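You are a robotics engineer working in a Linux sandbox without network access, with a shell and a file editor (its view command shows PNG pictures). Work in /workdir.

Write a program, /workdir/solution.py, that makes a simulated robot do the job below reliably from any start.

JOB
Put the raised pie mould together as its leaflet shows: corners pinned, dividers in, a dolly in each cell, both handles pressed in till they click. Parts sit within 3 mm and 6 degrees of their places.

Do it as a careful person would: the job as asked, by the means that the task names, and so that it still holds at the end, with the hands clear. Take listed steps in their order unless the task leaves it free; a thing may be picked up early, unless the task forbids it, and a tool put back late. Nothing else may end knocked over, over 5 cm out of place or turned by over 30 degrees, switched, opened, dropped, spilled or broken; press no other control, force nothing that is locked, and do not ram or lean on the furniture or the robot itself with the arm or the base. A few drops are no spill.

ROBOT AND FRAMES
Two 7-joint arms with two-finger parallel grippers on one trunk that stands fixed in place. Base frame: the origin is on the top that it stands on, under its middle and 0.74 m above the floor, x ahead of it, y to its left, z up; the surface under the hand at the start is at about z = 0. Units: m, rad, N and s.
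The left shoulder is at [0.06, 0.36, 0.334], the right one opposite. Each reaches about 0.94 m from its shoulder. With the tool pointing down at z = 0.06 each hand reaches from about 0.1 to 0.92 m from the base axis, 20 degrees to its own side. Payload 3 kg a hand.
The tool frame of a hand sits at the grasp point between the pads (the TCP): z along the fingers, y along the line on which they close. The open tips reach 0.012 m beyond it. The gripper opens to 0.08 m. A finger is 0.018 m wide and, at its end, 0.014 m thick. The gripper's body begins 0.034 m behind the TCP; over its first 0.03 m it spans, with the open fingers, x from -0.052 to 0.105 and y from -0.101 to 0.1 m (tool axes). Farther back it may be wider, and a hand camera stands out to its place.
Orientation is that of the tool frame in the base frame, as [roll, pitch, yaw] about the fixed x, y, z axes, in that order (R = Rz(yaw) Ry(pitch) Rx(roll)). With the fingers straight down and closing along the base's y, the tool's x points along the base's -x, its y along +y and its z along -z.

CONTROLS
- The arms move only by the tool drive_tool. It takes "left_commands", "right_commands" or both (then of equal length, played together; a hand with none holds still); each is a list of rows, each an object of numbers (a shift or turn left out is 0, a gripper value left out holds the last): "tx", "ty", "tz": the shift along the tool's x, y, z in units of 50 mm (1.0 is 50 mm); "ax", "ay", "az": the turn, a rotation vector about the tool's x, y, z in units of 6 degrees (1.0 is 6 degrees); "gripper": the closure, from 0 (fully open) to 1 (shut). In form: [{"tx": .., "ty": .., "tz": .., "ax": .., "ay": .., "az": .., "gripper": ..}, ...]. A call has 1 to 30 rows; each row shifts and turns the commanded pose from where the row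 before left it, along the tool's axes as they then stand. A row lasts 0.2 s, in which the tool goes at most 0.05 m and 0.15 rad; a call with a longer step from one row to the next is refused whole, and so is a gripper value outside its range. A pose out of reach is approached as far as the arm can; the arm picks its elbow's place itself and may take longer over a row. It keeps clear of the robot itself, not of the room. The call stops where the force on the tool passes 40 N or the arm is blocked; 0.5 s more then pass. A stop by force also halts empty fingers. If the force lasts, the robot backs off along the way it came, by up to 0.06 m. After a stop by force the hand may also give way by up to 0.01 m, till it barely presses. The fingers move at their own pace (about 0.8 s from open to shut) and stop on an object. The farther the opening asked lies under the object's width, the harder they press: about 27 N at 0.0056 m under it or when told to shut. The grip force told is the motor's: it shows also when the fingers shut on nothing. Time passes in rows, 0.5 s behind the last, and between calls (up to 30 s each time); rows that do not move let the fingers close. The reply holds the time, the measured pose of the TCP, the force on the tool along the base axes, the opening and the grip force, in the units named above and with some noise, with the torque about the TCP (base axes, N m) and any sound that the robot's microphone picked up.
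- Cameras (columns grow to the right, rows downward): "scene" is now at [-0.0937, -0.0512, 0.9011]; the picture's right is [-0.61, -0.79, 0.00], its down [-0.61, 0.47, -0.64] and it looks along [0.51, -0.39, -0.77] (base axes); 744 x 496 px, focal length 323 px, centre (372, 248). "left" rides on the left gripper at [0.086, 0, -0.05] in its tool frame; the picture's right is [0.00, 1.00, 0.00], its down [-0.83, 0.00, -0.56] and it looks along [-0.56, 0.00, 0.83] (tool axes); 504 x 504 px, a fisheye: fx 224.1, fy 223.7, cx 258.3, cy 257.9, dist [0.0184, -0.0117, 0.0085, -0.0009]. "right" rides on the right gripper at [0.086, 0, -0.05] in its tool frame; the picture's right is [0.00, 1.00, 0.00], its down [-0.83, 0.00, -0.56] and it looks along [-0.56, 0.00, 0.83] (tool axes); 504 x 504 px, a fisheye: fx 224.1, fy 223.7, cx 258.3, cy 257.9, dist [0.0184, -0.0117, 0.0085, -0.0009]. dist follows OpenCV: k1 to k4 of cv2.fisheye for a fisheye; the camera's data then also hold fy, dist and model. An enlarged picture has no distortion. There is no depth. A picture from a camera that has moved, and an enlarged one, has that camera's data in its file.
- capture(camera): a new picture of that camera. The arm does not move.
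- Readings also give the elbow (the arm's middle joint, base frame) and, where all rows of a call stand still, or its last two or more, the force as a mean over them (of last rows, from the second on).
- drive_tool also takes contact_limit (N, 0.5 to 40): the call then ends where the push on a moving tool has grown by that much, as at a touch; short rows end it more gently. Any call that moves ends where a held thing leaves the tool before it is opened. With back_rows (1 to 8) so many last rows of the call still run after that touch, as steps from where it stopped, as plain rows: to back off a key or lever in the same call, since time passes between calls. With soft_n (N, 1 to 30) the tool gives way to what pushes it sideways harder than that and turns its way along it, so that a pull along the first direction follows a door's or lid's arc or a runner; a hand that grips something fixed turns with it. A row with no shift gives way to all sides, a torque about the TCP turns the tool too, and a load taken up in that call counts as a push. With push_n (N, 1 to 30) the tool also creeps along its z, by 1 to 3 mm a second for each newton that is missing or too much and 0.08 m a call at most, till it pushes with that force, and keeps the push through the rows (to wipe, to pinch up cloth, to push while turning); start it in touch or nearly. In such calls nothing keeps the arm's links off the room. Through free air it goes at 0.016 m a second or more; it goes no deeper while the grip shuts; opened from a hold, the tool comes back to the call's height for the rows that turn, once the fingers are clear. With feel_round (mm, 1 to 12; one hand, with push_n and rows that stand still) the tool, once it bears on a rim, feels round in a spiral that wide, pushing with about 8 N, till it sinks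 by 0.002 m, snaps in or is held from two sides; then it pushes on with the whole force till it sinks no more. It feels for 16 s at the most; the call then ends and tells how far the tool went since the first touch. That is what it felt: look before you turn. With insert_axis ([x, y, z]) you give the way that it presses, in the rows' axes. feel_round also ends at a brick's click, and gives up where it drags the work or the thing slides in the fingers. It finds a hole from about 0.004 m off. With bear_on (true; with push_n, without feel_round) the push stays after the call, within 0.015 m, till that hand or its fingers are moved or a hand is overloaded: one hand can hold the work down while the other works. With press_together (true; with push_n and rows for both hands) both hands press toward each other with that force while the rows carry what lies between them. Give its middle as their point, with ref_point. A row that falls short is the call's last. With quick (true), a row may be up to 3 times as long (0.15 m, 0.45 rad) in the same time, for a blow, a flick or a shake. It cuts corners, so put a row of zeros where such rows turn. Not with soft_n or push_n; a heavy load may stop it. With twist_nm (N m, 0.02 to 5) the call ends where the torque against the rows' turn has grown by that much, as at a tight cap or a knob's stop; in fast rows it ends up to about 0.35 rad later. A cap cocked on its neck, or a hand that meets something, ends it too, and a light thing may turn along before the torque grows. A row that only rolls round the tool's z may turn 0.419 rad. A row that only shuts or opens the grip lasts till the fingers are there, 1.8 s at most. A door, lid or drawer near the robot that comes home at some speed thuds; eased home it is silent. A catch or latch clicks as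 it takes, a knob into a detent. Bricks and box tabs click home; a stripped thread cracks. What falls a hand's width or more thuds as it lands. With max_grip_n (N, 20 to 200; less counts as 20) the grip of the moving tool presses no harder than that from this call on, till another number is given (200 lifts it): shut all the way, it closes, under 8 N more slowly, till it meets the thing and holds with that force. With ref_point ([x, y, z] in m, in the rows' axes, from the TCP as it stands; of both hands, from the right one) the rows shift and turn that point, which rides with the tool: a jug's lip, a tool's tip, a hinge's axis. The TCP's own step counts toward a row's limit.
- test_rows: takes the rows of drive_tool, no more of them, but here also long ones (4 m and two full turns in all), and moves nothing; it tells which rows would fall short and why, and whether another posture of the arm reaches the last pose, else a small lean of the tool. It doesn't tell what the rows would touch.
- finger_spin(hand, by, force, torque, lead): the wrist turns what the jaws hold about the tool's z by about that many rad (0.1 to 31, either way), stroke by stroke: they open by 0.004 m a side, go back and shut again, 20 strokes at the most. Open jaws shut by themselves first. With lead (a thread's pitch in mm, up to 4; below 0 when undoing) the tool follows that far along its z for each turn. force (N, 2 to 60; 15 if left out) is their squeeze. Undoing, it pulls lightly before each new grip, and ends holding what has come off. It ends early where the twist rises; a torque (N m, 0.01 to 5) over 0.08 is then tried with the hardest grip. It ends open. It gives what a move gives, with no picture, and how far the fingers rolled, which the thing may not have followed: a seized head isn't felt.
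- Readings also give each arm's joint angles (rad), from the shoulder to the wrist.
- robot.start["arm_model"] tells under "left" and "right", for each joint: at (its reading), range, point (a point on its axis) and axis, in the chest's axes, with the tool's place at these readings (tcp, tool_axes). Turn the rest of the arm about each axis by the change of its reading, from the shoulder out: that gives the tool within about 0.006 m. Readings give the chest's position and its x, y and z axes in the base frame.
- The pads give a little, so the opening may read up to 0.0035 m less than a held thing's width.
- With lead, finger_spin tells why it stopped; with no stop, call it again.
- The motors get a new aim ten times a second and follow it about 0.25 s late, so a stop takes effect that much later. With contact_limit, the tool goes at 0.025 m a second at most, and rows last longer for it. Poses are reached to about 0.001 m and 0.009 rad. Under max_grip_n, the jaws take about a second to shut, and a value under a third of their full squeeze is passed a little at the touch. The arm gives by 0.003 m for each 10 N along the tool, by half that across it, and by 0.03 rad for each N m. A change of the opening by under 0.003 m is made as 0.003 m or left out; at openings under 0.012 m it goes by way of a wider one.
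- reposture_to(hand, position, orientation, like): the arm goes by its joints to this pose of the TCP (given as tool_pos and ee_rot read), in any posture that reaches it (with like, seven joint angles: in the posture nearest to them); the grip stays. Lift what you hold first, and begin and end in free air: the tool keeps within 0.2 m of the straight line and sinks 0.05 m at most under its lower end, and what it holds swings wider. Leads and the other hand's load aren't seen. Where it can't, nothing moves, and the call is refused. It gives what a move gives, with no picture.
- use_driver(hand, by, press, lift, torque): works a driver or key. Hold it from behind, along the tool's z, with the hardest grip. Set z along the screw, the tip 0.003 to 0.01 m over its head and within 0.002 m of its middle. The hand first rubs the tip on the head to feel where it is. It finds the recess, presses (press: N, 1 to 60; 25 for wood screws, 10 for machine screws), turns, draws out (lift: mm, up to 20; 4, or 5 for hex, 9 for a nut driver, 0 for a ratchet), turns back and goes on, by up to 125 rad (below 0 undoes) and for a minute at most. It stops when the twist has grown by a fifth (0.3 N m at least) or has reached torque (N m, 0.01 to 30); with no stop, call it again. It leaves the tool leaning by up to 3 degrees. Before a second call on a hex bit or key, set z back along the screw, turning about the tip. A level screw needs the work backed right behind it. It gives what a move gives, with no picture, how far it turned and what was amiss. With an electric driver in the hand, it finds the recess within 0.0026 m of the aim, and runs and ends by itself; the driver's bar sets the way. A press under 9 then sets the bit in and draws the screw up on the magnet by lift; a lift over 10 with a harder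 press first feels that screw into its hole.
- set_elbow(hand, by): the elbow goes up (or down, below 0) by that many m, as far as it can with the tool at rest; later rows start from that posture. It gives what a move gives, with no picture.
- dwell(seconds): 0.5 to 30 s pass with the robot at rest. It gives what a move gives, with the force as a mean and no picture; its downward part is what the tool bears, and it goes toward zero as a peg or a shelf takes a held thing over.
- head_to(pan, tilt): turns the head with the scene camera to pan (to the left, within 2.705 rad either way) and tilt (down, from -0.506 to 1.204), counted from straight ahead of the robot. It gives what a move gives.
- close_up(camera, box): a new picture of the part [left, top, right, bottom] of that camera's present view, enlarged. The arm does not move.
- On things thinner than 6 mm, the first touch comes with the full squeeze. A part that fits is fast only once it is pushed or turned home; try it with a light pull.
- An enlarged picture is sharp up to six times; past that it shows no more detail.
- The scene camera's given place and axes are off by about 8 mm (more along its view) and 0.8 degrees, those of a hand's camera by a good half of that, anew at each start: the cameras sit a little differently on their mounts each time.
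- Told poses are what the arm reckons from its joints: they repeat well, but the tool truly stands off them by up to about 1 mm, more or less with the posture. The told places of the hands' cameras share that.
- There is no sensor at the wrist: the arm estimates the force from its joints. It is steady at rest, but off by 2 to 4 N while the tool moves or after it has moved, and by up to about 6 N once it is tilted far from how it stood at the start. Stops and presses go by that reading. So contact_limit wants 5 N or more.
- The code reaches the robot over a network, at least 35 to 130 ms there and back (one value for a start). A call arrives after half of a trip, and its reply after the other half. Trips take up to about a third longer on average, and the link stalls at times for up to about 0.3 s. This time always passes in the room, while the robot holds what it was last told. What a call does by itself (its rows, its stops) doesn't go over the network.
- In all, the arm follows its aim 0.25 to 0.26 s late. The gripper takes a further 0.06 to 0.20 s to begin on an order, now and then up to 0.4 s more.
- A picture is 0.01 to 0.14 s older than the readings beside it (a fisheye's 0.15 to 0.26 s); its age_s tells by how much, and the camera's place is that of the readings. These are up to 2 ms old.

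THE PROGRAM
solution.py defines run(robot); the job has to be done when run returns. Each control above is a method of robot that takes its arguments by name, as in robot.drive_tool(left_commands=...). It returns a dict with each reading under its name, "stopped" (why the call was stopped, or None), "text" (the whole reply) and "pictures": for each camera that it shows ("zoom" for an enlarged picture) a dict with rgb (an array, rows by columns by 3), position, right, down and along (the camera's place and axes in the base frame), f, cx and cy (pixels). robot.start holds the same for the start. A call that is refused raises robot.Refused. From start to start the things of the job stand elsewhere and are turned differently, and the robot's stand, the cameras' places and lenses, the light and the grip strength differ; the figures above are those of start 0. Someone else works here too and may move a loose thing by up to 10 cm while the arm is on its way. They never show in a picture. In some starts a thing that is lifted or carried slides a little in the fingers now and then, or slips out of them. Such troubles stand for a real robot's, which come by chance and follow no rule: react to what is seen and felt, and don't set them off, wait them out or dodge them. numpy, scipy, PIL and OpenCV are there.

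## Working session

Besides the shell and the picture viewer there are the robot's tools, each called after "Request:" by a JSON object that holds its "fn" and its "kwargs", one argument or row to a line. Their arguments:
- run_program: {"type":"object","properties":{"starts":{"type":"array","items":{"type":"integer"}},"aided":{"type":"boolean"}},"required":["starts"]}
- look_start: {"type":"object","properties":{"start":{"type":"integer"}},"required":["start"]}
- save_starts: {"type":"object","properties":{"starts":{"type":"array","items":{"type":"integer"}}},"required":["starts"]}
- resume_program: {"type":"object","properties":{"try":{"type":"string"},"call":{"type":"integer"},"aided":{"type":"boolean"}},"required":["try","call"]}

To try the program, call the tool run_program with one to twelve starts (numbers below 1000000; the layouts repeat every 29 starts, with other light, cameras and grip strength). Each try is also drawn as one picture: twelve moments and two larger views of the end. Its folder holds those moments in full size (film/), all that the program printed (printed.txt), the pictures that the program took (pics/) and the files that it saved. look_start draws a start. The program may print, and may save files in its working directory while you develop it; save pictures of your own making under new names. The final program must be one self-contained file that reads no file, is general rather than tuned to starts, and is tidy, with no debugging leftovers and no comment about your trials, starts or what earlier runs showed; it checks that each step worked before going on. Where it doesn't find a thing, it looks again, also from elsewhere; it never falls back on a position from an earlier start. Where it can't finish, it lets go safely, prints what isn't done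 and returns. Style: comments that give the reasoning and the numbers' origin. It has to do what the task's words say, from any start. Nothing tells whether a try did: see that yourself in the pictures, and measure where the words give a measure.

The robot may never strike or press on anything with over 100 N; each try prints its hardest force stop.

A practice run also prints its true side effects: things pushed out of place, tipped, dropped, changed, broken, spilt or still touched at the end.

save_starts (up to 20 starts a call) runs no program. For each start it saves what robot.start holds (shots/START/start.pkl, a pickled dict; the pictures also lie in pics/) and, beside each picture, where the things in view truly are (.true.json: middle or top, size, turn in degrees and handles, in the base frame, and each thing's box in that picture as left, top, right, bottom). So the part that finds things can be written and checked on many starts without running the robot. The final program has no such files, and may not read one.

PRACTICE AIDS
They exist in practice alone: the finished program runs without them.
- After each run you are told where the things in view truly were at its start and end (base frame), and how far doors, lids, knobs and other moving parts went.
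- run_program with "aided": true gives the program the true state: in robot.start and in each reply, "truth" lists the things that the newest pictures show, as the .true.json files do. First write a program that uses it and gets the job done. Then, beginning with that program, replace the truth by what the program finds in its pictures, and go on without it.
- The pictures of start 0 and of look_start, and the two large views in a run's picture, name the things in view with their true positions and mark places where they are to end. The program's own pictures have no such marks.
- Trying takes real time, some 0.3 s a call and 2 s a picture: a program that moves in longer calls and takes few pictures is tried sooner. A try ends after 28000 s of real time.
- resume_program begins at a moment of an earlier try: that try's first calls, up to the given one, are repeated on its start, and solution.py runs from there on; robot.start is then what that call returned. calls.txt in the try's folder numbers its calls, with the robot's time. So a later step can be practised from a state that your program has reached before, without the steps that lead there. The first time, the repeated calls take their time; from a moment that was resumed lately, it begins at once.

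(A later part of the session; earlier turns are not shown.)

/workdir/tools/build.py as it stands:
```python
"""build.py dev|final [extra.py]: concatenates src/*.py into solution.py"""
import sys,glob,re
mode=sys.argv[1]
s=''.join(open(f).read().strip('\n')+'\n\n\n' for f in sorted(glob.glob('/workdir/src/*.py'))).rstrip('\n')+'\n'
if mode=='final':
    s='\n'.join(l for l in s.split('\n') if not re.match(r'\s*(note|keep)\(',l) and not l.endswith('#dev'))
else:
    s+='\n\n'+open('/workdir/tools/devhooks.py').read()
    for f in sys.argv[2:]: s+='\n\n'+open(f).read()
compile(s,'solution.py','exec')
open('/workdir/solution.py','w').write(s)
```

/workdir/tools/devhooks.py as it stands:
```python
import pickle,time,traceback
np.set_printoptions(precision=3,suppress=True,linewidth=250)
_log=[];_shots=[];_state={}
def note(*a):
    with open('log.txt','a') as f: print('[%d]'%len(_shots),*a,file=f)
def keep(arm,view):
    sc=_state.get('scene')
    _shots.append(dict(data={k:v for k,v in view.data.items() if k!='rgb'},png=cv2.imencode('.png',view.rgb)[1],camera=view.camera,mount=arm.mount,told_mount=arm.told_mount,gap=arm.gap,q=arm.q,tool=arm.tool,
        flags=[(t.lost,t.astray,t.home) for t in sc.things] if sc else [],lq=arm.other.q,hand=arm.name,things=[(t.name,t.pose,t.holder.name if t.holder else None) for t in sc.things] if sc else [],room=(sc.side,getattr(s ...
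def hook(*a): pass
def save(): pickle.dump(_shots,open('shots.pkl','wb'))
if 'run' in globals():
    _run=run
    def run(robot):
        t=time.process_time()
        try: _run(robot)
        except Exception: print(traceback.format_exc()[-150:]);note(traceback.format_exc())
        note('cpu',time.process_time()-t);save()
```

```bash
cd /workdir; cat src/g_plan.py; cat tools/mv.py; cat tools/rl.sh tools/dr.sh tools/lg.sh
```

```text
# -------------------------------------------------------------------------- planning

ARM_ROOM = 0.014   # the balls stand for the arm to within about 6 mm
HAND_ROOM = 0.002  # straight above a measured part the hand keeps its line to 1 mm
LIFT = 0.13        # takes a part well over the tallest thing, a dolly in its cell (103 mm)

# Leans of the hand, best first.  A slight one shows the camera a part's lower end, a strong
# one reaches nearer to the arm's foot or keeps the hand off a wall.
LEANS = (0.2, 0.1, 0.0, 0.3, -0.1, 0.45, -0.2, 0.6, -0.35, 0.8, -0.5, 1.0, -0.7, 1.15, 1.3)


def strain(room, q):
    """How unwelcome postures are: near a joint's end or near anything; inf if too near."""
    free, joints = room.for_arm(room.arm.chain(q)), joint_room(q)
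    cost = (np.maximum(0.06 - free, 0) / 0.03) ** 2 + (np.maximum(0.3 - joints, 0) / 0.2) ** 2
    for posture in room.arm.shunned:
        cost += 5 * (abs(q - posture).max(1) < 0.4)
    return np.where((free > ARM_ROOM) & (joints > JOINT_ROOM), cost, np.inf)


def backed(T, by):
    """A tool pose drawn back: straight up, or as steeply as slanting pads allow."""
    closing = T[:3, 1]
    return pose(by * unit(Z - closing * closing[2] * (abs(closing[2]) > 0.15))) @ T


def drawn(T, by):
    """A tool pose drawn back along the fingers."""
    return T @ flat(z=-by)


def descents(room, T, least, back=backed):
    """Postures, at least `least` back from T, from which the tool goes straight to it."""
    found = [np.zeros((0, 8))]
    free = room.for_hand(np.array([back(T, z) for z in np.linspace(0, LIFT, 16)])).min()
    q = room.arm.postures(T) if free > HAND_ROOM else []
    cost = np.zeros(len(q))
    for z in np.linspace(0, LIFT, 5):
        if not len(q):
            break
        before, q = q, room.arm.follow(q, back(T, z))
        # Near a singular posture the elbow swings far, or flips, in a short move of the tool.
        swing = abs(q - before).max(1) / 0.4
        flip = 0.45 / np.hypot(np.sin(q[:, 1]), np.cos(q[:, 2]))
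        cost = np.maximum(cost, strain(room, q) + swing ** 4 + flip ** 4)
        q, cost = q[cost < 9], cost[cost < 9]
        if z >= least:
            found.append(np.c_[q, cost + 10 * (LIFT - z) + (0.002 / free) ** 2])
    found = np.vstack(found)
    return found[:, :7], found[:, 7]


@functools.cache
def grips(kind):
    """(cost, tool on the part, width between the pads) of every grip, the handiest first."""
    part, body = Boxes.of([(kind.shape, np.eye(4))]), Boxes.of(hand_shapes(0)[2:])
    found = []
    for (rank, lean), hold in itertools.product(enumerate(LEANS), kind.holds):
        corner = 10.3 * np.cos(lean) + 8.9 * abs(np.sin(lean))  # of a fingertip, below the TCP
        hand = (pose((hold.shift * MM, 0, 0), (hold.slant, 0, 0))
                @ in_mm(0, 0, corner - (4 if hold.slant else 0)) @ hand_down(0, lean))
        for yaw in np.arange(0, 360, 22.5 if hold.heading is None else 180) + (hold.heading or 0):
            grip = in_mm(0, 0, hold.floor, yaw) @ hand
            if part.to_boxes(body, grip[None])[0] > 0.004:
                cost = 0.15 * (rank + hold.floor - kind.holds[0].floor)
                cost += hold.cost + 0.1 * abs(hold.shift) + 3 * abs(hold.slant)
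                found.append((cost, grip, hold.width * MM))
    return sorted(found, key=lambda row: row[0])


TAKE_PLAY, PUT_PLAY = 0.010, 0.007  # opening beyond the part's width


def fingertip(T):
    """Middle of the lower edge of the shut fingertips."""
    return min(apply(T, np.array([(-9, 0, 11.5), (9, 0, 11.5)]) * MM), key=lambda P: P[2])


def early(kind, grip):
    """How far above its place a part is let go because the fingers are in its way."""
    return max(kind.sunk + 0.0015 - fingertip(grip)[2], 0)


class Way:
    """One end of a transfer: descents of the hand round a part, worked out once each."""

    def __init__(self, scene, arm, part, play, least):
        self.room = functools.cache(lambda width: Room(scene, arm, width + play, without=part))
        self.least, self.known = least, {}

    def __call__(self, T, width):
        key = width, *T.round(4).ravel()
            self.known[key] = descents(self.room(width), T, self.least)


def way_to_take(scene, arm, part):
    return Way(scene, arm, part, TAKE_PLAY, 0.05)


def way_to_put(scene, arm, part):
    return Way(scene, arm, part, PUT_PLAY, part.kind.gates[0] + 0.02)


# grip: the tool on the part.  place: the part on its new holder (None: the table).  over_part and
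# over_place: postures straight above the two.  pinch: the grip is only fit to pass the part on.
Plan = collections.namedtuple("Plan", "cost part grip width over_part holder place over_place pinch",
                              defaults=(None, None, None, False))


def plan_transfer(scene, arm, part, holder, places):
    """The best grip and postures to take a part to one of some places, or None."""
    kind, best = part.kind, None
    taking, putting = way_to_take(scene, arm, part), way_to_put(scene, arm, part)
    held = part.holder is arm
    places = [place @ turn for place in places for turn in kind.symmetries()]
    for extra, grip, width in [(0, inv(part.local), part.width)] if held else grips(kind):
        if best and best.cost < extra + 0.6:
            continue
        take, take_cost = (arm.q[None], np.zeros(1)) if held else taking(part.pose @ grip, width)
        above = early(kind, grip)
        for place in places if len(take) else ():
            put, put_cost = putting(raised(pose_of(holder) @ place @ grip, above), width)
            if len(put):
                travel = abs(take - arm.q).max(1)[:, None] + 2 * abs(take[:, None] - put).max(2)
                cost = take_cost[:, None] + 1.5 * put_cost + 0.15 * travel + extra
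                i, j = np.unravel_index(cost.argmin(), cost.shape)
                if not best or cost[i, j] < best.cost:
                    best = Plan(cost[i, j], part, grip, width, take[i], holder, place, put[j])
    return best


def plan_press(scene, arm, part):
    """A posture from which the shut fingertips go straight down onto a part's top."""
    room = Room(scene, arm, 0, without=part)
    top = apply(part.pose, part.shape.bounds()[1] * [0, 0, 1])
    for lean, yaw in itertools.product(LEANS, yaw_of(part.pose) + np.arange(8) * PI / 4):
        T = hand_down(yaw, lean)
        q, cost = descents(room, pose(top - fingertip(T)) @ T, 0.05)
        if len(q):
            return q[cost.argmin()]
    raise Trouble(f"the hand has no way to press on the {part.name}")


def floor_room(scene, thing, poses):
    """Free table round a thing if it stood at each of the poses."""
    ends = Shape()
    ends.block((-2000, 2000), (-2000, scene.side / MM), (0, 50))
    ends.block((-2000, 2000), (scene.left / MM, 2000), (0, 50))
    ends.block((-2000, 0), (-2000, 2000), (0, 50))
    ends.block((0, 132), (-425, -295), (0, 50))  # the arm's foot
    others = [(other.shape, other.pose) for other in scene.present()
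              if other is not thing and not other.holder]
    body = Boxes.of([(thing.shape, np.eye(4))])
    return Boxes.of(others + [(ends, np.eye(4))]).to_boxes(body, np.array(poses))


def free_spots(scene, part):
    """(holder, pose on it) where a part can be set down for a while."""
    spots = scene.seats(part)
    if part.kind in (DOLLY, HANDLE):  # these stand on the bare table, best well off the foot
        ring = [on_table(FOOT) @ flat(yaw=yaw) @ flat(reach) for reach in (0.35, 0.3, 0.4, 0.25)
                for yaw in sorted(np.arange(-1.5, 1.5, 0.15), key=abs)]
        spots += [(None, T) for T, free in zip(ring, floor_room(scene, part, ring)) if free > 0.03]
    return spots[:12]


def plan_relay(scene, arm, part, places):
    """A transfer to a free spot from which another grip takes the part on to its place."""
    for holder, T in free_spots(scene, part):
        later, twin = scene.imagine()
        twin[part].put(pose_of(holder) @ T, None)
        if plan_transfer(later, arm, twin[part], later.base, places):
            plan = plan_transfer(scene, arm, part, holder, [T])
            if plan:
                return plan
    return None


def excess_strain(scene, arm, part, slots, place):
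    """0 if a part goes from one of the slots to a place with ease, up to 30 if not at all."""
    taking, putting, least = way_to_take(scene, arm, part), way_to_put(scene, arm, part), 30
    for extra, grip, width in grips(part.kind):
        if least <= max(extra - 3.5, 0):
            break
        cost = putting(place @ grip, width)[1].min(initial=99) + max(extra, 1.5) - 4
        if cost < least:
            direct = any(len(taking(slot @ grip, width)[1]) for slot in slots)
            least = min(least, cost + (0 if direct else 8 if part.kind is HANDLE else 20))
    return max(least, 0)


def hardship(scene, arm, T, enough=np.inf):
    """How hard the outer places still to be filled are to reach if the base stands at T."""
    later, total = scene.imagine()[0], 0
    later.base.put(T, None)
    for kind in ORDER:
        slots = [part.pose for part in later.loose(kind)]
        for part, place in zip(later.loose(kind), later.open_places(kind)):
            if kind in (SHORT, LONG, HANDLE) and total < enough:
                total += excess_strain(later, arm, part, slots, T @ place)
            part.put(T @ place, later.base)
    return total


def tow_path(start, change):
    return [start @ flat(*change * share) for share in np.linspace(0, 1, 7)[1:]]


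def plan_tow(scene, arm, part):
    """A grip on a part in the base to drag the base by, if that makes the rest easier."""
    base, best = scene.base, None
    steps = np.arange(-0.15, 0.151, 0.015)
    # A part at the base's end can only pull it lengthwise; a long wall is near its middle.
    sideways, turns = (steps, np.arange(-0.45, 0.46, 0.15)) if part.kind is LONG else ([0], [0])
    changes = np.array(list(itertools.product(steps, sideways, [0], turns)))
    ends = np.array([base.pose @ flat(*change) for change in changes])
    price = 4 + 40 * norm(changes[:, :2]) + 10 * abs(changes[:, 3])
    # A quick guess at the hardship, to pick the few moves that are worth working out.
    spots = (ends[:, None] @ np.array(HANDLE.places + LONG.places))[..., :2, 3]
    crowding = (np.maximum(0.215 - norm(spots - FOOT[:2, 3]), 0)
                + np.maximum(scene.side + 0.15 - spots[..., 1], 0)).sum(1)
    needed = min(floor_room(scene, base, [base.pose])[0], 0.008) - 0.001
    free = np.flatnonzero(floor_room(scene, base, ends) > needed)
    least = hardship(scene, arm, base.pose)
    for i in sorted(free, key=lambda i: price[i] + 300 * crowding[i])[:25]:
        path = tow_path(base.pose, changes[i])
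        if price[i] < least and floor_room(scene, base, path).min() > needed:
            cost = price[i] + hardship(scene, arm, ends[i], least - price[i])
            plan = cost < least and plan_drag(scene, arm, part, path)
            if plan:
                least, best = cost, plan
    note('tow', least, best and (inv(base.pose) @ best.place)[:2, 3], best and yaw_of(inv(base.pose) @ best.place))
    return best


def plan_drag(scene, arm, part, path):
    """The handiest grip on a part in the base with which the arm can follow the base's path."""
    taking, best = way_to_take(scene, arm, part), None
    for extra, grip, width in grips(part.kind):
        over, cost = taking(part.pose @ grip, width)
        room = Room(scene, arm, width + TAKE_PLAY, without=scene.base)
        tools = [T @ part.local @ grip for T in [scene.base.pose] + path]
        tools.append(backed(tools[-1], 0.05))
        if len(over) and room.for_hand(np.array(tools)).min() > 0.008:
            q = over
            for T in tools:
                q = arm.follow(q, T)
                cost = np.maximum(cost, strain(room, q))
            cost = cost + extra + 0.3 * abs(over - arm.q).max(1)
            if cost.min() < (best.cost if best else np.inf):
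                best = Plan(cost.min(), part, grip, width, over[cost.argmin()], None, path[-1])
    return best


def plan_move(scene, arm, parts):
    """A transfer of one of some like parts: to its place, or else to a spot on the way."""
    places = scene.open_places(parts[0].kind) if parts else []
    plans = itertools.chain(
        (plan_transfer(scene, arm, part, scene.base, [T]) for T in places for part in parts),
        (plan_relay(scene, arm, part, places) for part in parts))
    return next(filter(None, plans), None)


class Route:
    """Finds postures between which the arm can go by its joints without touching anything."""

    # Room for the arm, room for the hand, height of the hand's or the load's lowest corner.
    NEEDS = np.array([0.025, 0.02, 0.125])

    def __init__(self, room, start, goal):
        self.room, self.ends = room, np.array([start, goal])
        self.at_ends = self.margins(self.ends) - [0.002, 0.001, 0.004]

    def margins(self, q):
        frames = self.room.arm.chain(q)
        return np.c_[self.room.for_arm(frames), self.room.for_hand(frames[:, 8]),
                     self.room.hand.lowest(frames[:, 8])]

    def reach(self, a, b, ease):
        """Share of the line from a to b that is free; near a tight end less room has to do."""
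        line = np.linspace(a, b, int(norm(b - a) / 0.04) + 3)
        away = np.maximum(cdist(line, self.ends) - 0.05, 0)[..., None] * [0.03, 0.03, 0.1]
        needs = np.minimum(self.NEEDS * (1 - 0.4 * ease), (self.at_ends + away * (1 - ease)).min(1))
        for first in range(0, len(line), 24):
            piece = slice(first, first + 24)
            free = (self.margins(line[piece]) > needs[piece]).all(1)
            if not free.all():
                return max(first + free.argmin() - 1, 0) / len(line)
        return 1

    def find(self):
        """Grow a tree from each end towards random postures till they meet, then cut corners."""
        trees = [[[end]] for end in self.ends]
        for attempt in range(1500):
            ease, side = min(attempt / 600, 0.85), attempt % 2
            aim = self.ends[1]
            if attempt:
                about = self.ends[0] + RNG.random() * (self.ends[1] - self.ends[0])
                scatter = RNG.normal(size=7) * RNG.uniform(0.1, min(0.3 + attempt / 60, 1.5))
                aim = np.clip(about + scatter, LOW + 0.12, HIGH - 0.12)
            for tree in trees[side], trees[1 - side]:
                branch = tree[norm(np.array([b[-1] for b in tree]) - aim).argmin()]
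                share = self.reach(branch[-1], aim, ease)
                if share == 0:
                    break
                aim = aim if share == 1 else branch[-1] + 0.8 * share * (aim - branch[-1])
                tree.append(branch + [aim])
            if share == 1:
                note('route', attempt)
                return self.shortened(trees[0][-1] + trees[1][-1][-2::-1], ease)
        raise Trouble("the arm has no free way")

    def shortened(self, path, ease):
        """Leave out the postures that are not needed and pull the others in."""
        def free(*postures):
            return all(self.reach(a, b, ease) == 1 for a, b in zip(postures, postures[1:]))

        out, i = path[:1], 0
        while i < len(path) - 1:
            i = next(j for j in range(len(path) - 1, i, -1) if j == i + 1 or free(path[i], path[j]))
            out.append(path[i])
        for joints, i in itertools.product([1, *np.eye(7)] * 2, range(1, len(out) - 1)):
            nearer = out[i] + 0.5 * joints * ((out[i - 1] + out[i + 1]) / 2 - out[i])
            if free(out[i - 1], nearer, out[i + 1]):
                out[i] = nearer
        return out[1:]
# mv.py cols scale run:idx ...   (idx+ = overlay with the next shot's scene)
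exec(open('/workdir/tools/dev.py').read())
sc=float(sys.argv[2]);ims=[];C={}
for a in sys.argv[3:]:
    r,ii=a.split(':')
    if r not in C: C[r]=shots(r)
    for i in ii.split(','):
        s=C[r][int(i)];ims.append(overlay(sview(s),sscene(s) if sc>0 else Scene(),abs(sc),r+':'+i))
sheet(ims,int(sys.argv[1]))
grep -vE "   fit|route|score|   hunt|miss|calibrate \[" runs/$1*/log.txt | cut -c1-${3:-170} | tail -${2:-40}
for d in runs/$1_*; do echo "== $d"; grep -E "DROP|TROUBLE|GAVE|SEEK|NUDGE|Error|cpu" $d/log.txt | grep -v "slipped out" | sed -E 's/([0-9]\.[0-9]{2})[0-9]{4,}/\1/g; s/ +/ /g' | cut -c1-${2:-100}; done
#!/bin/bash
# lg.sh RUN from to
f=$(ls -d /workdir/runs/*$1 | tail -1)/log.txt
grep -v "score\|route\|leaflet" $f | awk -v a=$2 -v b=$3 '{n=substr($1,2)+0} n>=a&&n<=b' | sed 's/  */ /g' | cut -c1-${4:-150}
```

```bash
cd /workdir; cat src/e_scene.py
```

```text
# ----------------------------------------------------------------------------- scene

# A fit's support is 0.5 to 0.7 where the thing is, and 0.2 to 0.35 where it is not.
SURE, LIKELY = 0.45, 0.37
UNSEEN = -1.0

# How far a fit may stray: (x, y, z in mm, turns in mrad).
STEADY = (0.7, 0.7, 0.5, 2, 2, 5)
NEARLY = (1.5, 1.5, 1.5, 8, 8, 8)  # as far as the two arms may disagree
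TWISTED = (1.5, 1, 2, 30, 70, 20)


class Thing:
    """A shape at a pose.  It moves with its holder: the rack, block, base or hand."""

    def __init__(self, name, shape, T=np.eye(4), holder=None, kind=None):
        self.name, self.shape, self.kind = name, shape, kind
        self.width = None    # between the pads, while it is held
        self.taken = None    # its pose in the hand as the fingers shut, or after a slide
        self.lost = False    # a part whose pose is only where it was last known to be
        self.astray = False  # a part that stands neither on the table nor down in a slot
        self.home = False    # seen or felt to be down in its place
        self.clicked, self.nudges = False, 0
        self.put(T, holder)

    def put(self, T, holder):
        self.holder = holder
        self.local = inv(pose_of(holder)) @ T

    @property
    def pose(self):
        return pose_of(self.holder) @ self.local

    def corners(self):
        return apply(self.pose, self.shape.corners())


def pose_of(holder):
    return holder.pose if holder else np.eye(4)


class TopView:
    """The table from above, on a grid, at any height; made from several pictures."""

    CELL = 0.003
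    XS, YS = np.arange(-0.1, 0.8, CELL), np.arange(-1.0, 0.7, CELL)

    def __init__(self, views, load=None):
        self.views = views
        self.clear = np.ones(views[0].rgb.shape[:2], np.uint8)
        if load:  # a part in the hand covers the same pixels in every picture
            uv = views[-1].pixels(apply(inv(views[-1].camera) @ load.pose, load.shape.points))
            cv2.fillConvexPoly(self.clear, cv2.convexHull(uv.astype(np.int32)), 0)
            self.clear = cv2.erode(self.clear, np.ones((21, 21)))
        self.layers = {}

    def layer(self, cue, z):
        """A cue at height z (mm), as a mean in which the nearest cameras count most."""
        if (cue, z) not in self.layers:
            grid = np.stack(np.meshgrid(self.XS, self.YS, z * MM, indexing="ij"), -1)[:, :, 0]
            total, weights = 0, 1.0
            for view in self.views:
                P = apply(inv(view.camera), grid)
                uv = view.pixels(P).astype(np.float32)
                # Most of a picture is grey table: its median takes out light and colour cast.
                grey = np.median(view.log[40:300, 100:400], (0, 1))
                image = cv2.remap(view.log, uv, None, cv2.INTER_LINEAR) - grey
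                weight = view.shows(uv, 6) * cv2.remap(self.clear, uv, None, 0) / norm(P) ** 5
                total, weights = total + weight * getattr(self, cue)(image), weights + weight
            self.layers[cue, z] = gaussian_filter(total / weights, 0.7)
        return self.layers[cue, z]

    @staticmethod
    def wood(image):
        return np.clip((image[..., 0] - image[..., 2] - 0.15) / 0.3, 0, 1)

    @staticmethod
    def light(image):
        return np.clip(image.mean(2), -0.6, 0.6)

    @staticmethod
    def edge(image):
        """+1 on an edge along x, -1 on one along y: twice its heading, as a complex number."""
        gx, gy = np.gradient(image, axis=(0, 1))
        doubled = ((gy - 1j * gx) ** 2).mean(2)
        return doubled / (abs(doubled) + 0.04 ** 2)

    def scan(self, probes, yaws, allowed):
        """Yield score and pose where a pattern of (cue, weight, z, points) probes fits best."""
        best = np.full(allowed.shape, -9, np.float32)
        heading = np.zeros(allowed.shape)
        pad, (rows, columns) = 90, allowed.shape
        for yaw in yaws:
            score = np.zeros_like(best)
            for cue, weight, z, points in probes:
                spin = np.exp(-2j * yaw) if cue == "edge" else 1
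                field = (self.layer(cue, z) * spin).real * weight / len(points)
                field = np.pad(field.astype(np.float32), pad)
                cells = points * MM @ flat(yaw=yaw)[:2, :2].T / self.CELL
                for i, j in np.rint(cells).astype(int) + pad:
                    score += field[i:i + rows, j:j + columns]
            heading[score > best] = yaw
            best = np.maximum(best, score)
        best[~allowed] = -9
        while best.max() > 0:
            i, j = np.unravel_index(best.argmax(), best.shape)
            yield best[i, j], flat(self.XS[i], self.YS[j], 0, heading[i, j])
            best[max(i - 5, 0):i + 6, max(j - 5, 0):j + 6] = -9

    def table_side(self):
        """y of the table's right edge: the one long line along x beyond the arm's foot."""
        score = self.layer("edge", 0).real[(self.XS > 0.08) & (self.XS < 0.6)].mean(0)
        score[self.YS > FOOT[1, 3] - 0.15] = 0
        note('side', self.YS[score.argmax()].round(3), score.max().round(2))
        return self.YS[score.argmax()] if score.max() > 0.25 else None

    def nearest(self, T):
        return sorted(self.views, key=lambda view: apart(view.camera, T))[:2]

    def inside(self, T, low, high):
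        grid = np.stack(np.meshgrid(self.XS, self.YS, 0, indexing="ij"), -1)[:, :, 0]
        P = apply(inv(T), grid)
        return np.all((P > low) & (P < high), -1)


def rim(half_x, half_y, count):
    """Points round a rectangle."""
    t = np.linspace(-1, 1, count, endpoint=False)
    one = np.ones(count)
    return np.c_[np.r_[t, one, -t, -one] * half_x, np.r_[-one, t, one, -t] * half_y]


def level_edges(items, z, weights):
    """Probes for the edges at height z (mm) that run along x and along y."""
    points = np.vstack([apply(T, shape.points) for shape, T in items]) / MM
    along = np.vstack([shape.along @ T[:3, :3].T for shape, T in items])
    found = [points[(abs(points[:, 2] - z) < 1) & (abs(along[:, k]) > 0.9), :2] for k in (0, 1)]
    return [("edge", sign * weight, z, spots[::len(spots) // 40 + 1])
            for sign, weight, spots in zip((1, -1), weights, found) if weight and len(spots)]


def pattern(shape, riders):
    """How to search the top view for a shape: its probes and the headings to try."""
    if shape is LEAFLET:  # its white margin against the darker table; it faces the robot
        probes = [("light", sign, 3, np.c_[np.linspace(-200, 200, 16), np.full(16, 2 + 6 * sign)])
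                  for sign in (1, -1)]
        for z, sign in itertools.product((25, 50, 85), (1, -1)):
            x, y = 210 - 6 * sign, z / np.tan(LEAFLET_SLOPE)
            probes.append(("light", sign / 3, z, np.array([(x, y), (-x, y)])))
        return probes, np.arange(-0.4, 0.4, 0.02) - PI / 2
    if shape is DOLLY.shape:  # wood within its knob and body, none round them
        rings = ((0.5, 85, 6), (0.3, 50, 16), (0.2, 3, 16), (-0.3, 85, 26), (-0.4, 50, 30),
                 (-0.3, 3, 30))
        return [("wood", w, z, rim(r, r, 3)) for w, z, r in rings], np.arange(0, PI / 2, 0.13)
    if shape is TRAY:  # it lies square to the table
        return level_edges([(shape, np.eye(4))], 18, (0.7, 0.7)), np.arange(-0.3, 0.3, 0.02)
    x, y, z = np.rint(shape.bounds()[1] / MM)
    items = [(shape, np.eye(4))] + [(part.shape, part.local) for part in riders]
    wall_tops = level_edges(items, z + 60, (0.5, 0))
    if shape is BASE:
        return level_edges(items[:1], z, (0.7, 0.7)) + wall_tops, np.arange(0, 2 * PI, 0.04)
    probes = [("wood", 0.6, z, rim(x - 6, y - 6, 5)), ("wood", 0.4, z, rim(0.57 * x, 0.57 * y, 2)),
              ("wood", -0.5, z, rim(x + 6, y + 6, 4)), ("wood", -0.5, 3, rim(x + 6, y + 6, 4))]
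    for part in riders:  # black handles and brass heads tell the block's front from its back
        if part.kind in (HANDLE, PIN):
            weight, height = (-0.2, 50) if part.kind is HANDLE else (0.03, 85)
            probes.append(("wood", weight, height, part.local[None, :2, 3] / MM))
    return probes + level_edges(items[:1], z, (0.15, 0.15)) + wall_tops, np.arange(0, 2 * PI, 0.05)


class Scene:
    """What is known of the table."""

    def __init__(self):
        self.things = []
        self.base, self.rack, self.block = map(Thing, ("base", "rack", "block"), (BASE, RACK, BLOCK))
        self.side = UNSEEN  # y of the table's right edge; the room's wall stands just beyond it
        self.back = 1.0   # x of the wall behind the table
        self.left = 0.8   # y from which on the other kit lies
        self.first_views = []

    def riders(self, holder):
        return [thing for thing in self.things if thing.holder is holder]

    def load(self, arm):
        return next(iter(self.riders(arm)), None)

    def present(self):
        return [thing for thing in self.things if not thing.lost]

    def ground(self, spots):
        """Height of what a fallen part would lie on at each of the spots."""
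        height = np.zeros(len(spots))
        tops = [(thing, thing.shape.boxes[0][1]) for thing in self.things
                if thing.shape in (BASE, RACK, BLOCK, TRAY)]
        if not self.loose(LONG):  # the rim of the mould
            tops.append((self.base, np.array([92, 34, 74]) * MM))
        for holder, corner in tops:
            height[np.all(abs(apply(inv(holder.pose), spots))[:, :2] < corner[:2], 1)] = corner[2]
        return height

    def imagine(self):
        """A copy of the scene in which things can be moved about, and each thing's twin in it."""
        later, twin = copy.copy(self), {thing: copy.copy(thing) for thing in self.things}
        later.things = list(twin.values())
        later.base, later.rack, later.block = twin[self.base], twin[self.rack], twin[self.block]
        for thing in later.things:
            thing.holder = twin.get(thing.holder, thing.holder)
        return later, twin

    def loose(self, kind):
        return [part for part in self.things if part.kind is kind and part.holder is not self.base]

    def open_places(self, kind):
        """Empty places on the base, the farthest from the arm's foot first."""
        taken = [part.local for part in self.riders(self.base) if part.kind is kind]
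        places = [T for T in kind.places if all(apart(T, other) > 0.02 for other in taken)]
        return sorted(places, key=lambda T: -apart(self.base.pose @ T, FOOT))

    def screens(self, view, member):
        """What may hide a thing in a picture."""
        return view.hand + [(other.shape, inv(view.camera) @ other.pose)
                            for other in self.present() if other is not member]

    def seats(self, part):
        """(holder, pose on it) of the empty slots and holes in the wood that take such a part."""
        return [(holder, T) for holder, slots in ((self.rack, IN_RACK), (self.block, IN_BLOCK))
                for kind, T in slots if kind is part.kind
                and all(apart(rider.local, T) > 0.01 for rider in self.riders(holder))]

    def lose(self, part):
        part.put(part.pose, None)
        part.lost, part.home = True, False

    def seat_at(self, part, T):
        """(holder, pose) of the empty slot or place in which a part at T stands, or None."""
        for holder, seat in self.seats(part) + [(self.base, P) for P in self.open_places(part.kind)]:
            off = inv(holder.pose @ seat) @ T
            askew = wrap(yaw_of(off), 2 * PI / part.kind.turns) if part.kind.turns else 0
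            if norm(off[:3, 3]) < 0.005 and max(abs(askew), tilt_of(off)) < 0.12:
                return holder, holder.pose @ seat
        return None

    def could_rest(self, part, T):
        """Whether a part at T touches something and does not lie within anything."""
        boxes = Boxes.of([(TABLE, np.eye(4))] + [(other.shape, other.pose) for other in self.present()])
        core = 0.8 * part.shape.points + 0.2 * part.shape.middle()
        within = np.mean(boxes.to_points(apply(raised(T, 0.003), core)) == 0)
        touching = boxes.to_points(apply(T, part.shape.points)).min() < 0.006
        return touching and within < 0.2 or bool(self.seat_at(part, T))

    def settle(self, part, T):
        """Note where a lost part was seen: in a slot or its place, on its feet, or astray."""
        seat = self.seat_at(part, T)
        if not seat and part.kind in (DOLLY, HANDLE) and tilt_of(T) < 0.12 and T[2, 3] < 0.004:
            seat = None, on_table(T)
        holder, T = seat or (None, T)
        part.put(T, holder)
        part.lost, part.astray = False, not seat

    def measure(self, thing, views, spread, pivot=None, alone=False, starts=None):
        """Fit a thing's pose.  spread: (x, y, z in mm, turns in mrad) in the pivot's frame.

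        The search is random and may catch a wrong edge, so the best of some starts counts.
        """
        pivot = thing.pose if pivot is None else pivot
        members, fits = [thing] + ([] if alone else self.riders(thing)), []
        for start in starts or [np.eye(4)] * 2:
            sights = []
            for view, member in itertools.product(views, members):
                A, B = inv(view.camera) @ pivot @ start, inv(pivot) @ member.pose
                sights.append((view, member.shape, lambda x, A=A, B=B: A @ moved(x) @ B,
                               self.screens(view, member)))
            fits.append(Fit(sights, np.maximum(spread, 1e-3) * 0.001))
            fits[-1].pose = pivot @ start @ moved(fits[-1].x) @ inv(pivot) @ thing.pose
        fit = max(fits, key=lambda fit: fit.support - fit.doubt)
        note('   fit', thing.name, 'held' * (type(thing.holder).__name__ == 'Arm') + 'alone' * alone, (np.r_[(inv(pivot) @ fit.pose @ inv(thing.pose) @ pivot)[:3, 3], turn_of(inv(pivot) @ fit.pose @ inv(thing.pose) @ pivot)] * 1000).round(1), 'sup %.2f %.2f n %d' % (fit.support, 1 - fit.doubt, fit.count))
        return fit

    def measure_freely(self, part, views, guesses, far=2, resting=False):
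        """Fit a part that may be some mm off in any way from one of some guesses."""
        fits, before, size = [], part.pose, np.ptp(part.shape.corners(), axis=0)
        swing = 2 * far / np.sqrt(norm(size) ** 2 - size ** 2) * (1, 1, bool(part.kind.turns))
        for T in guesses:
            part.put(T, part.holder)
            for _ in range(2):
                fit = self.measure(part, views, (far, far, far, *swing),
                                   part.pose @ pose(part.shape.middle()), starts=[np.eye(4)])
                part.put(fit.pose, part.holder)
            if resting and not self.could_rest(part, fit.pose):
                fit.support = fit.evidence = 0
            fits.append(fit)
        part.put(before, part.holder)
        return max(fits, key=lambda fit: fit.evidence)

    def right_way_round(self, part, views):
        """A part's pose; that of a long wall is turned round if its ribs show on the other face."""
        if part.kind is not LONG:
            return part.pose
        fits = [[self.measure(part, [view], NEARLY, starts=[flat(yaw=yaw)] * 2) for view in views]
                for yaw in (0, PI)]
        note('RIBS', [[(round(f.evidence), f.count) for f in row] for row in fits])
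        # Ribs are faint, but on a bare face chance finds half as many edges as elsewhere.
        merit = [sum(fit.evidence + 0.15 * fit.count for fit in row) for row in fits]
        return part.pose @ flat(yaw=PI * np.argmax(merit))

    def measure_on_table(self, thing, views, far=3, alone=False):
        """Fit a thing that may have slid on the table by some mm."""
        swing = 0.7 * far / abs(thing.shape.corners()[:, :2]).max()  # as far at its ends
        # Most of a dolly's edges are round and fit at any heading: try its body at several.
        headings = np.arange(-2, 3) * PI / 10 if thing.kind is DOLLY else (0, 0)
        return self.measure(thing, views, (far, far, 0.7, 2, 2, swing),
                            flat(*thing.corners().mean(0)[:2]), alone,
                            [flat(yaw=yaw) for yaw in headings])

    def find(self, thing, top, known):
        """Put a thing where the top view shows it; False if it is nowhere to be seen.

        A thing that is known already is sought round its last place and heading.
        """
        probes, yaws = pattern(thing.shape, self.riders(thing))
        before, allowed = thing.pose, top.inside(np.eye(4), -2, (2, self.left + 0.2, 2))
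        if known:
            allowed &= top.inside(on_table(before), -0.16, 0.16)
            yaws = yaws if thing.kind else yaws[abs(wrap(yaws - yaw_of(before))) < 1.2]
        for other in self.present():
            if other is not thing and not other.holder:
                low, high = other.shape.bounds()
                allowed &= ~top.inside(other.pose, low - 0.018, high + 0.018)
        best = 0, None
        for score, T in itertools.islice(top.scan(probes, yaws, allowed), 5):
            thing.put(T, None)
            fit = self.measure_on_table(thing, top.nearest(T), 4)
            note('      score %.2f' % score)
            likely = fit.support > LIKELY or thing.shape is LEAFLET  # that is drawn only roughly
            if likely and score + fit.support > max(best[0], 1.05):
                best = score + fit.support, on_table(fit.pose)
        thing.put(best[1] if best[0] else before, None)
        note('find', thing.name, best[0], thing.pose[:2, 3], np.degrees(yaw_of(thing.pose)))
        return best[0] > 0
```

```bash
cd /workdir; python tools/build.py dev; bash tools/lg.sh 035_start135 40 52 170; python tools/mv.py 4 -0.7 035_start135:42,43,44,45,46,47,48,49
```

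```text
[42] hunt long wall [0.11] [ 0.304 -0.326 0.019]
[42] fit long wall [ -0.2 1.9 0.2 -57.5 0.5 -9. ] sup 0.64 0.65 n 672
[42] fit long wall [ 0. 0.1 0. -2.1 0.1 -0.2] sup 0.64 0.64 n 671
[42] fit long wall [-0. 0.1 0. 8.6 1. 0.6] sup 0.64 0.64 n 676
[42] fit long wall [-0. 0. -0. 0.4 0.2 0.6] sup 0.64 0.64 n 674
[42] SEEK long wall [ 0.304 -0.326 0.019] [0.06 0.975 0.213] 0.6379892701707817 260.29046778426425
[42] fit long wall [0.1 0.7 0.2 1. 1.2 1.1] sup 0.65 0.65 n 260
[42] fit long wall [-0.4 0.7 -0.5 -1.5 0.5 1.6] sup 0.78 0.79 n 193
[42] fit long wall [ 0.2 0.5 1.1 0.4 -2.3 0.2] sup 0.69 0.70 n 214
[42] fit long wall [ 0.2 0.7 0.2 -0.8 2. -3140.8] sup 0.35 0.36 n 416
[42] fit long wall [ -0.4 0.6 -0.5 -1.4 -2. -3139.9] sup 0.27 0.28 n 313
[42] fit long wall [ 0.2 0.6 1.1 3.4 1.3 -3141.3] sup 0.35 0.35 n 312
[42] RIBS [[(107, 260), (96, 193), (93, 214)], [(71, 416), (64, 313), (69, 312)]]
[42] PICK 6.414823137055952 0.034 [-0.096 0.003 0.053] [ 0.224 -0.971 -0.081]
[43] fit long wall [ 0.6 2. 0.5 25.9 -1.3 -4.9] sup 0.55 0.55 n 499
[43] fit long wall [ 0.2 0.2 0.1 2.1 0.9 -5.1] sup 0.55 0.56 n 499
[44] fit long wall [ -0.6 -0.7 0. -26.5 -1.1 13.4] sup 0.56 0.56 n 871
[44] fit long wall [-0.1 -0. -0. -1.9 -0.5 2. ] sup 0.56 0.57 n 871
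[44] miss [ 0.1 -0.8 -0.8] lag [-0.5 -0.4] [-1. -2. -1.] [-1.6 -0.1 -0.4]
[44] pinch [ 0.041 0.732 -1.913] [-2.3 0.2 1.2]
[44] gap 0.0316 [-2.2 0.3 1. ]
[45] fit long wall held [-2.7 0.3 -1.1 0.5 25. 19.9] sup 0.50 0.51 n 276
[45] fit long wall held [-0.4 0.9 -0.2 -3.6 3.2 14.9] sup 0.53 0.53 n 275
[45] fit long wall held [ -1.6 -0.4 1.9 21.9 -3.1 -79.8] sup 0.48 0.49 n 279
[45] fit long wall held [ -0. 0.1 -0.2 -17.9 0.6 -6.2] sup 0.54 0.55 n 283
[45] fit long wall held [ 0.3 5.1 3.5 66.1 3.5 -53.5] sup 0.32 0.33 n 272
[45] fit long wall held [ -1.6 1. -0.4 -17.4 -9.4 -31.5] sup 0.50 0.51 n 280
[45] fit long wall held [ -1.9 4.6 4.6 78.2 -45.6 2. ] sup 0.29 0.30 n 344
[45] fit long wall held [ 0.3 2.4 0.2 12.6 -2.8 19.8] sup 0.33 0.34 n 340
[45] fit long wall held [ -0.9 6.1 0.9 -14.8 -8.9 31.7] sup 0.50 0.51 n 290
[45] fit long wall held [-1. 0.7 -0. 22.1 7. 31.2] sup 0.54 0.56 n 276
[45] fit long wall held [ -0.2 -2.4 -4.2 -32.4 49.2 -25.1] sup 0.51 0.52 n 275
[45] fit long wall held [ 0.2 -0.2 0.1 6.1 -0.1 -4.9] sup 0.52 0.52 n 273
[45] fit long wall held [ 1. -2.6 0.3 -22.8 1.7 -12.4] sup 0.18 0.18 n 264
[45] fit long wall held [ 0.3 -0.6 -0.1 -0.3 0.6 -8.5] sup 0.18 0.19 n 264
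[45] HOLD long wall [-3.65 0.807 6.571 0. ] [ 0.004 -0.086 0.003] 0.54 127
[45] PASS 3.721532419806355 0.004 [0.065 0. 0.02 ] [-0.999 0. 0.034]
[48] calibrate [ 5.1 1.7 -4.3 -1.9 0.4 -4.7] 0.6951283644976545
[48] calibrate [ 0. -0. 0. -0.2 -0.1 -0.1] 0.6965446540396019
[49] fit long wall held [ 2.8 0.4 0.8 -35.2 -3.9 -2.7] sup 0.63 0.64 n 280
[49] fit long wall held [ 0.1 0.1 0. -1.6 -0.2 -0.5] sup 0.62 0.63 n 281
[49] fit long wall held [ -1.8 1.8 -2.2 1.8 -20.4 19.1] sup 0.38 0.38 n 260
[49] fit long wall held [ -0.4 2. 1.3 10.4 -19.8 32.8] sup 0.42 0.43 n 256
[49] fit long wall held [ -2.5 2.3 2.5 -39.5 -4.6 -10.5] sup 0.36 0.37 n 257
[49] fit long wall held [-0.1 0.1 -0. -2.8 0.6 3.4] sup 0.35 0.36 n 258
[49] fit long wall held [ 0.7 0.1 1.3 -19.4 14.3 1.4] sup 0.10 0.10 n 316
[49] fit long wall held [ 0. 0.4 -0. -10.1 2.3 5.6] sup 0.09 0.09 n 316
[49] fit long wall held [ 0.1 0.1 4.3 -9.2 -26.5 24.6] sup 0.31 0.31 n 316
[49] fit long wall held [-0.4 -0. 0.3 0.9 -5.4 7.9] sup 0.34 0.35 n 315
[49] fit long wall held [ -2.2 -1.7 -2.1 -32.5 40.6 25.2] sup 0.43 0.43 n 258
[49] fit long wall held [ -0.3 0.3 -0.2 -15.3 1.8 8. ] sup 0.43 0.43 n 258
[49] fit long wall held [ 0. -1.5 -1.3 -3. 14.8 10.9] sup 0.25 0.25 n 264
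[49] fit long wall held [ -0.1 -1.1 -2.7 -15.1 31.7 -12.9] sup 0.35 0.35 n 264
[49] HOLD long wall [2.908 0.857 0.41 0. ] [-0.036 -0.003 -0.007] 0.62 111
[50] fit long wall held [ 0.7 0.3 -0.5 17.3 -2.6 1.7] sup 0.69 0.70 n 485
[50] left sees [-0.289 0.629 0.258] 0.68560174874029
[50] fit long wall held [ 0.1 0. 0. 0.7 0.1 -0.4] sup 0.62 0.63 n 282
[50] fit long wall held [ 0.8 0.3 -0.6 17. -2.1 1.8] sup 0.68 0.69 n 486
[50] fit long wall held [ 0. -0. -0. -0. -0.1 3141. ] sup 0.13 0.14 n 665
[50] fit long wall held [ 0.7 0.5 -0.5 -2.3 -24.2 3140.2] sup 0.58 0.58 n 466
[50] RIBS [[(111, 282), (214, 486)], [(13, 665), (135, 466)]]
[50] gap 0.0039 [-0.7 -2. 3.8]
```

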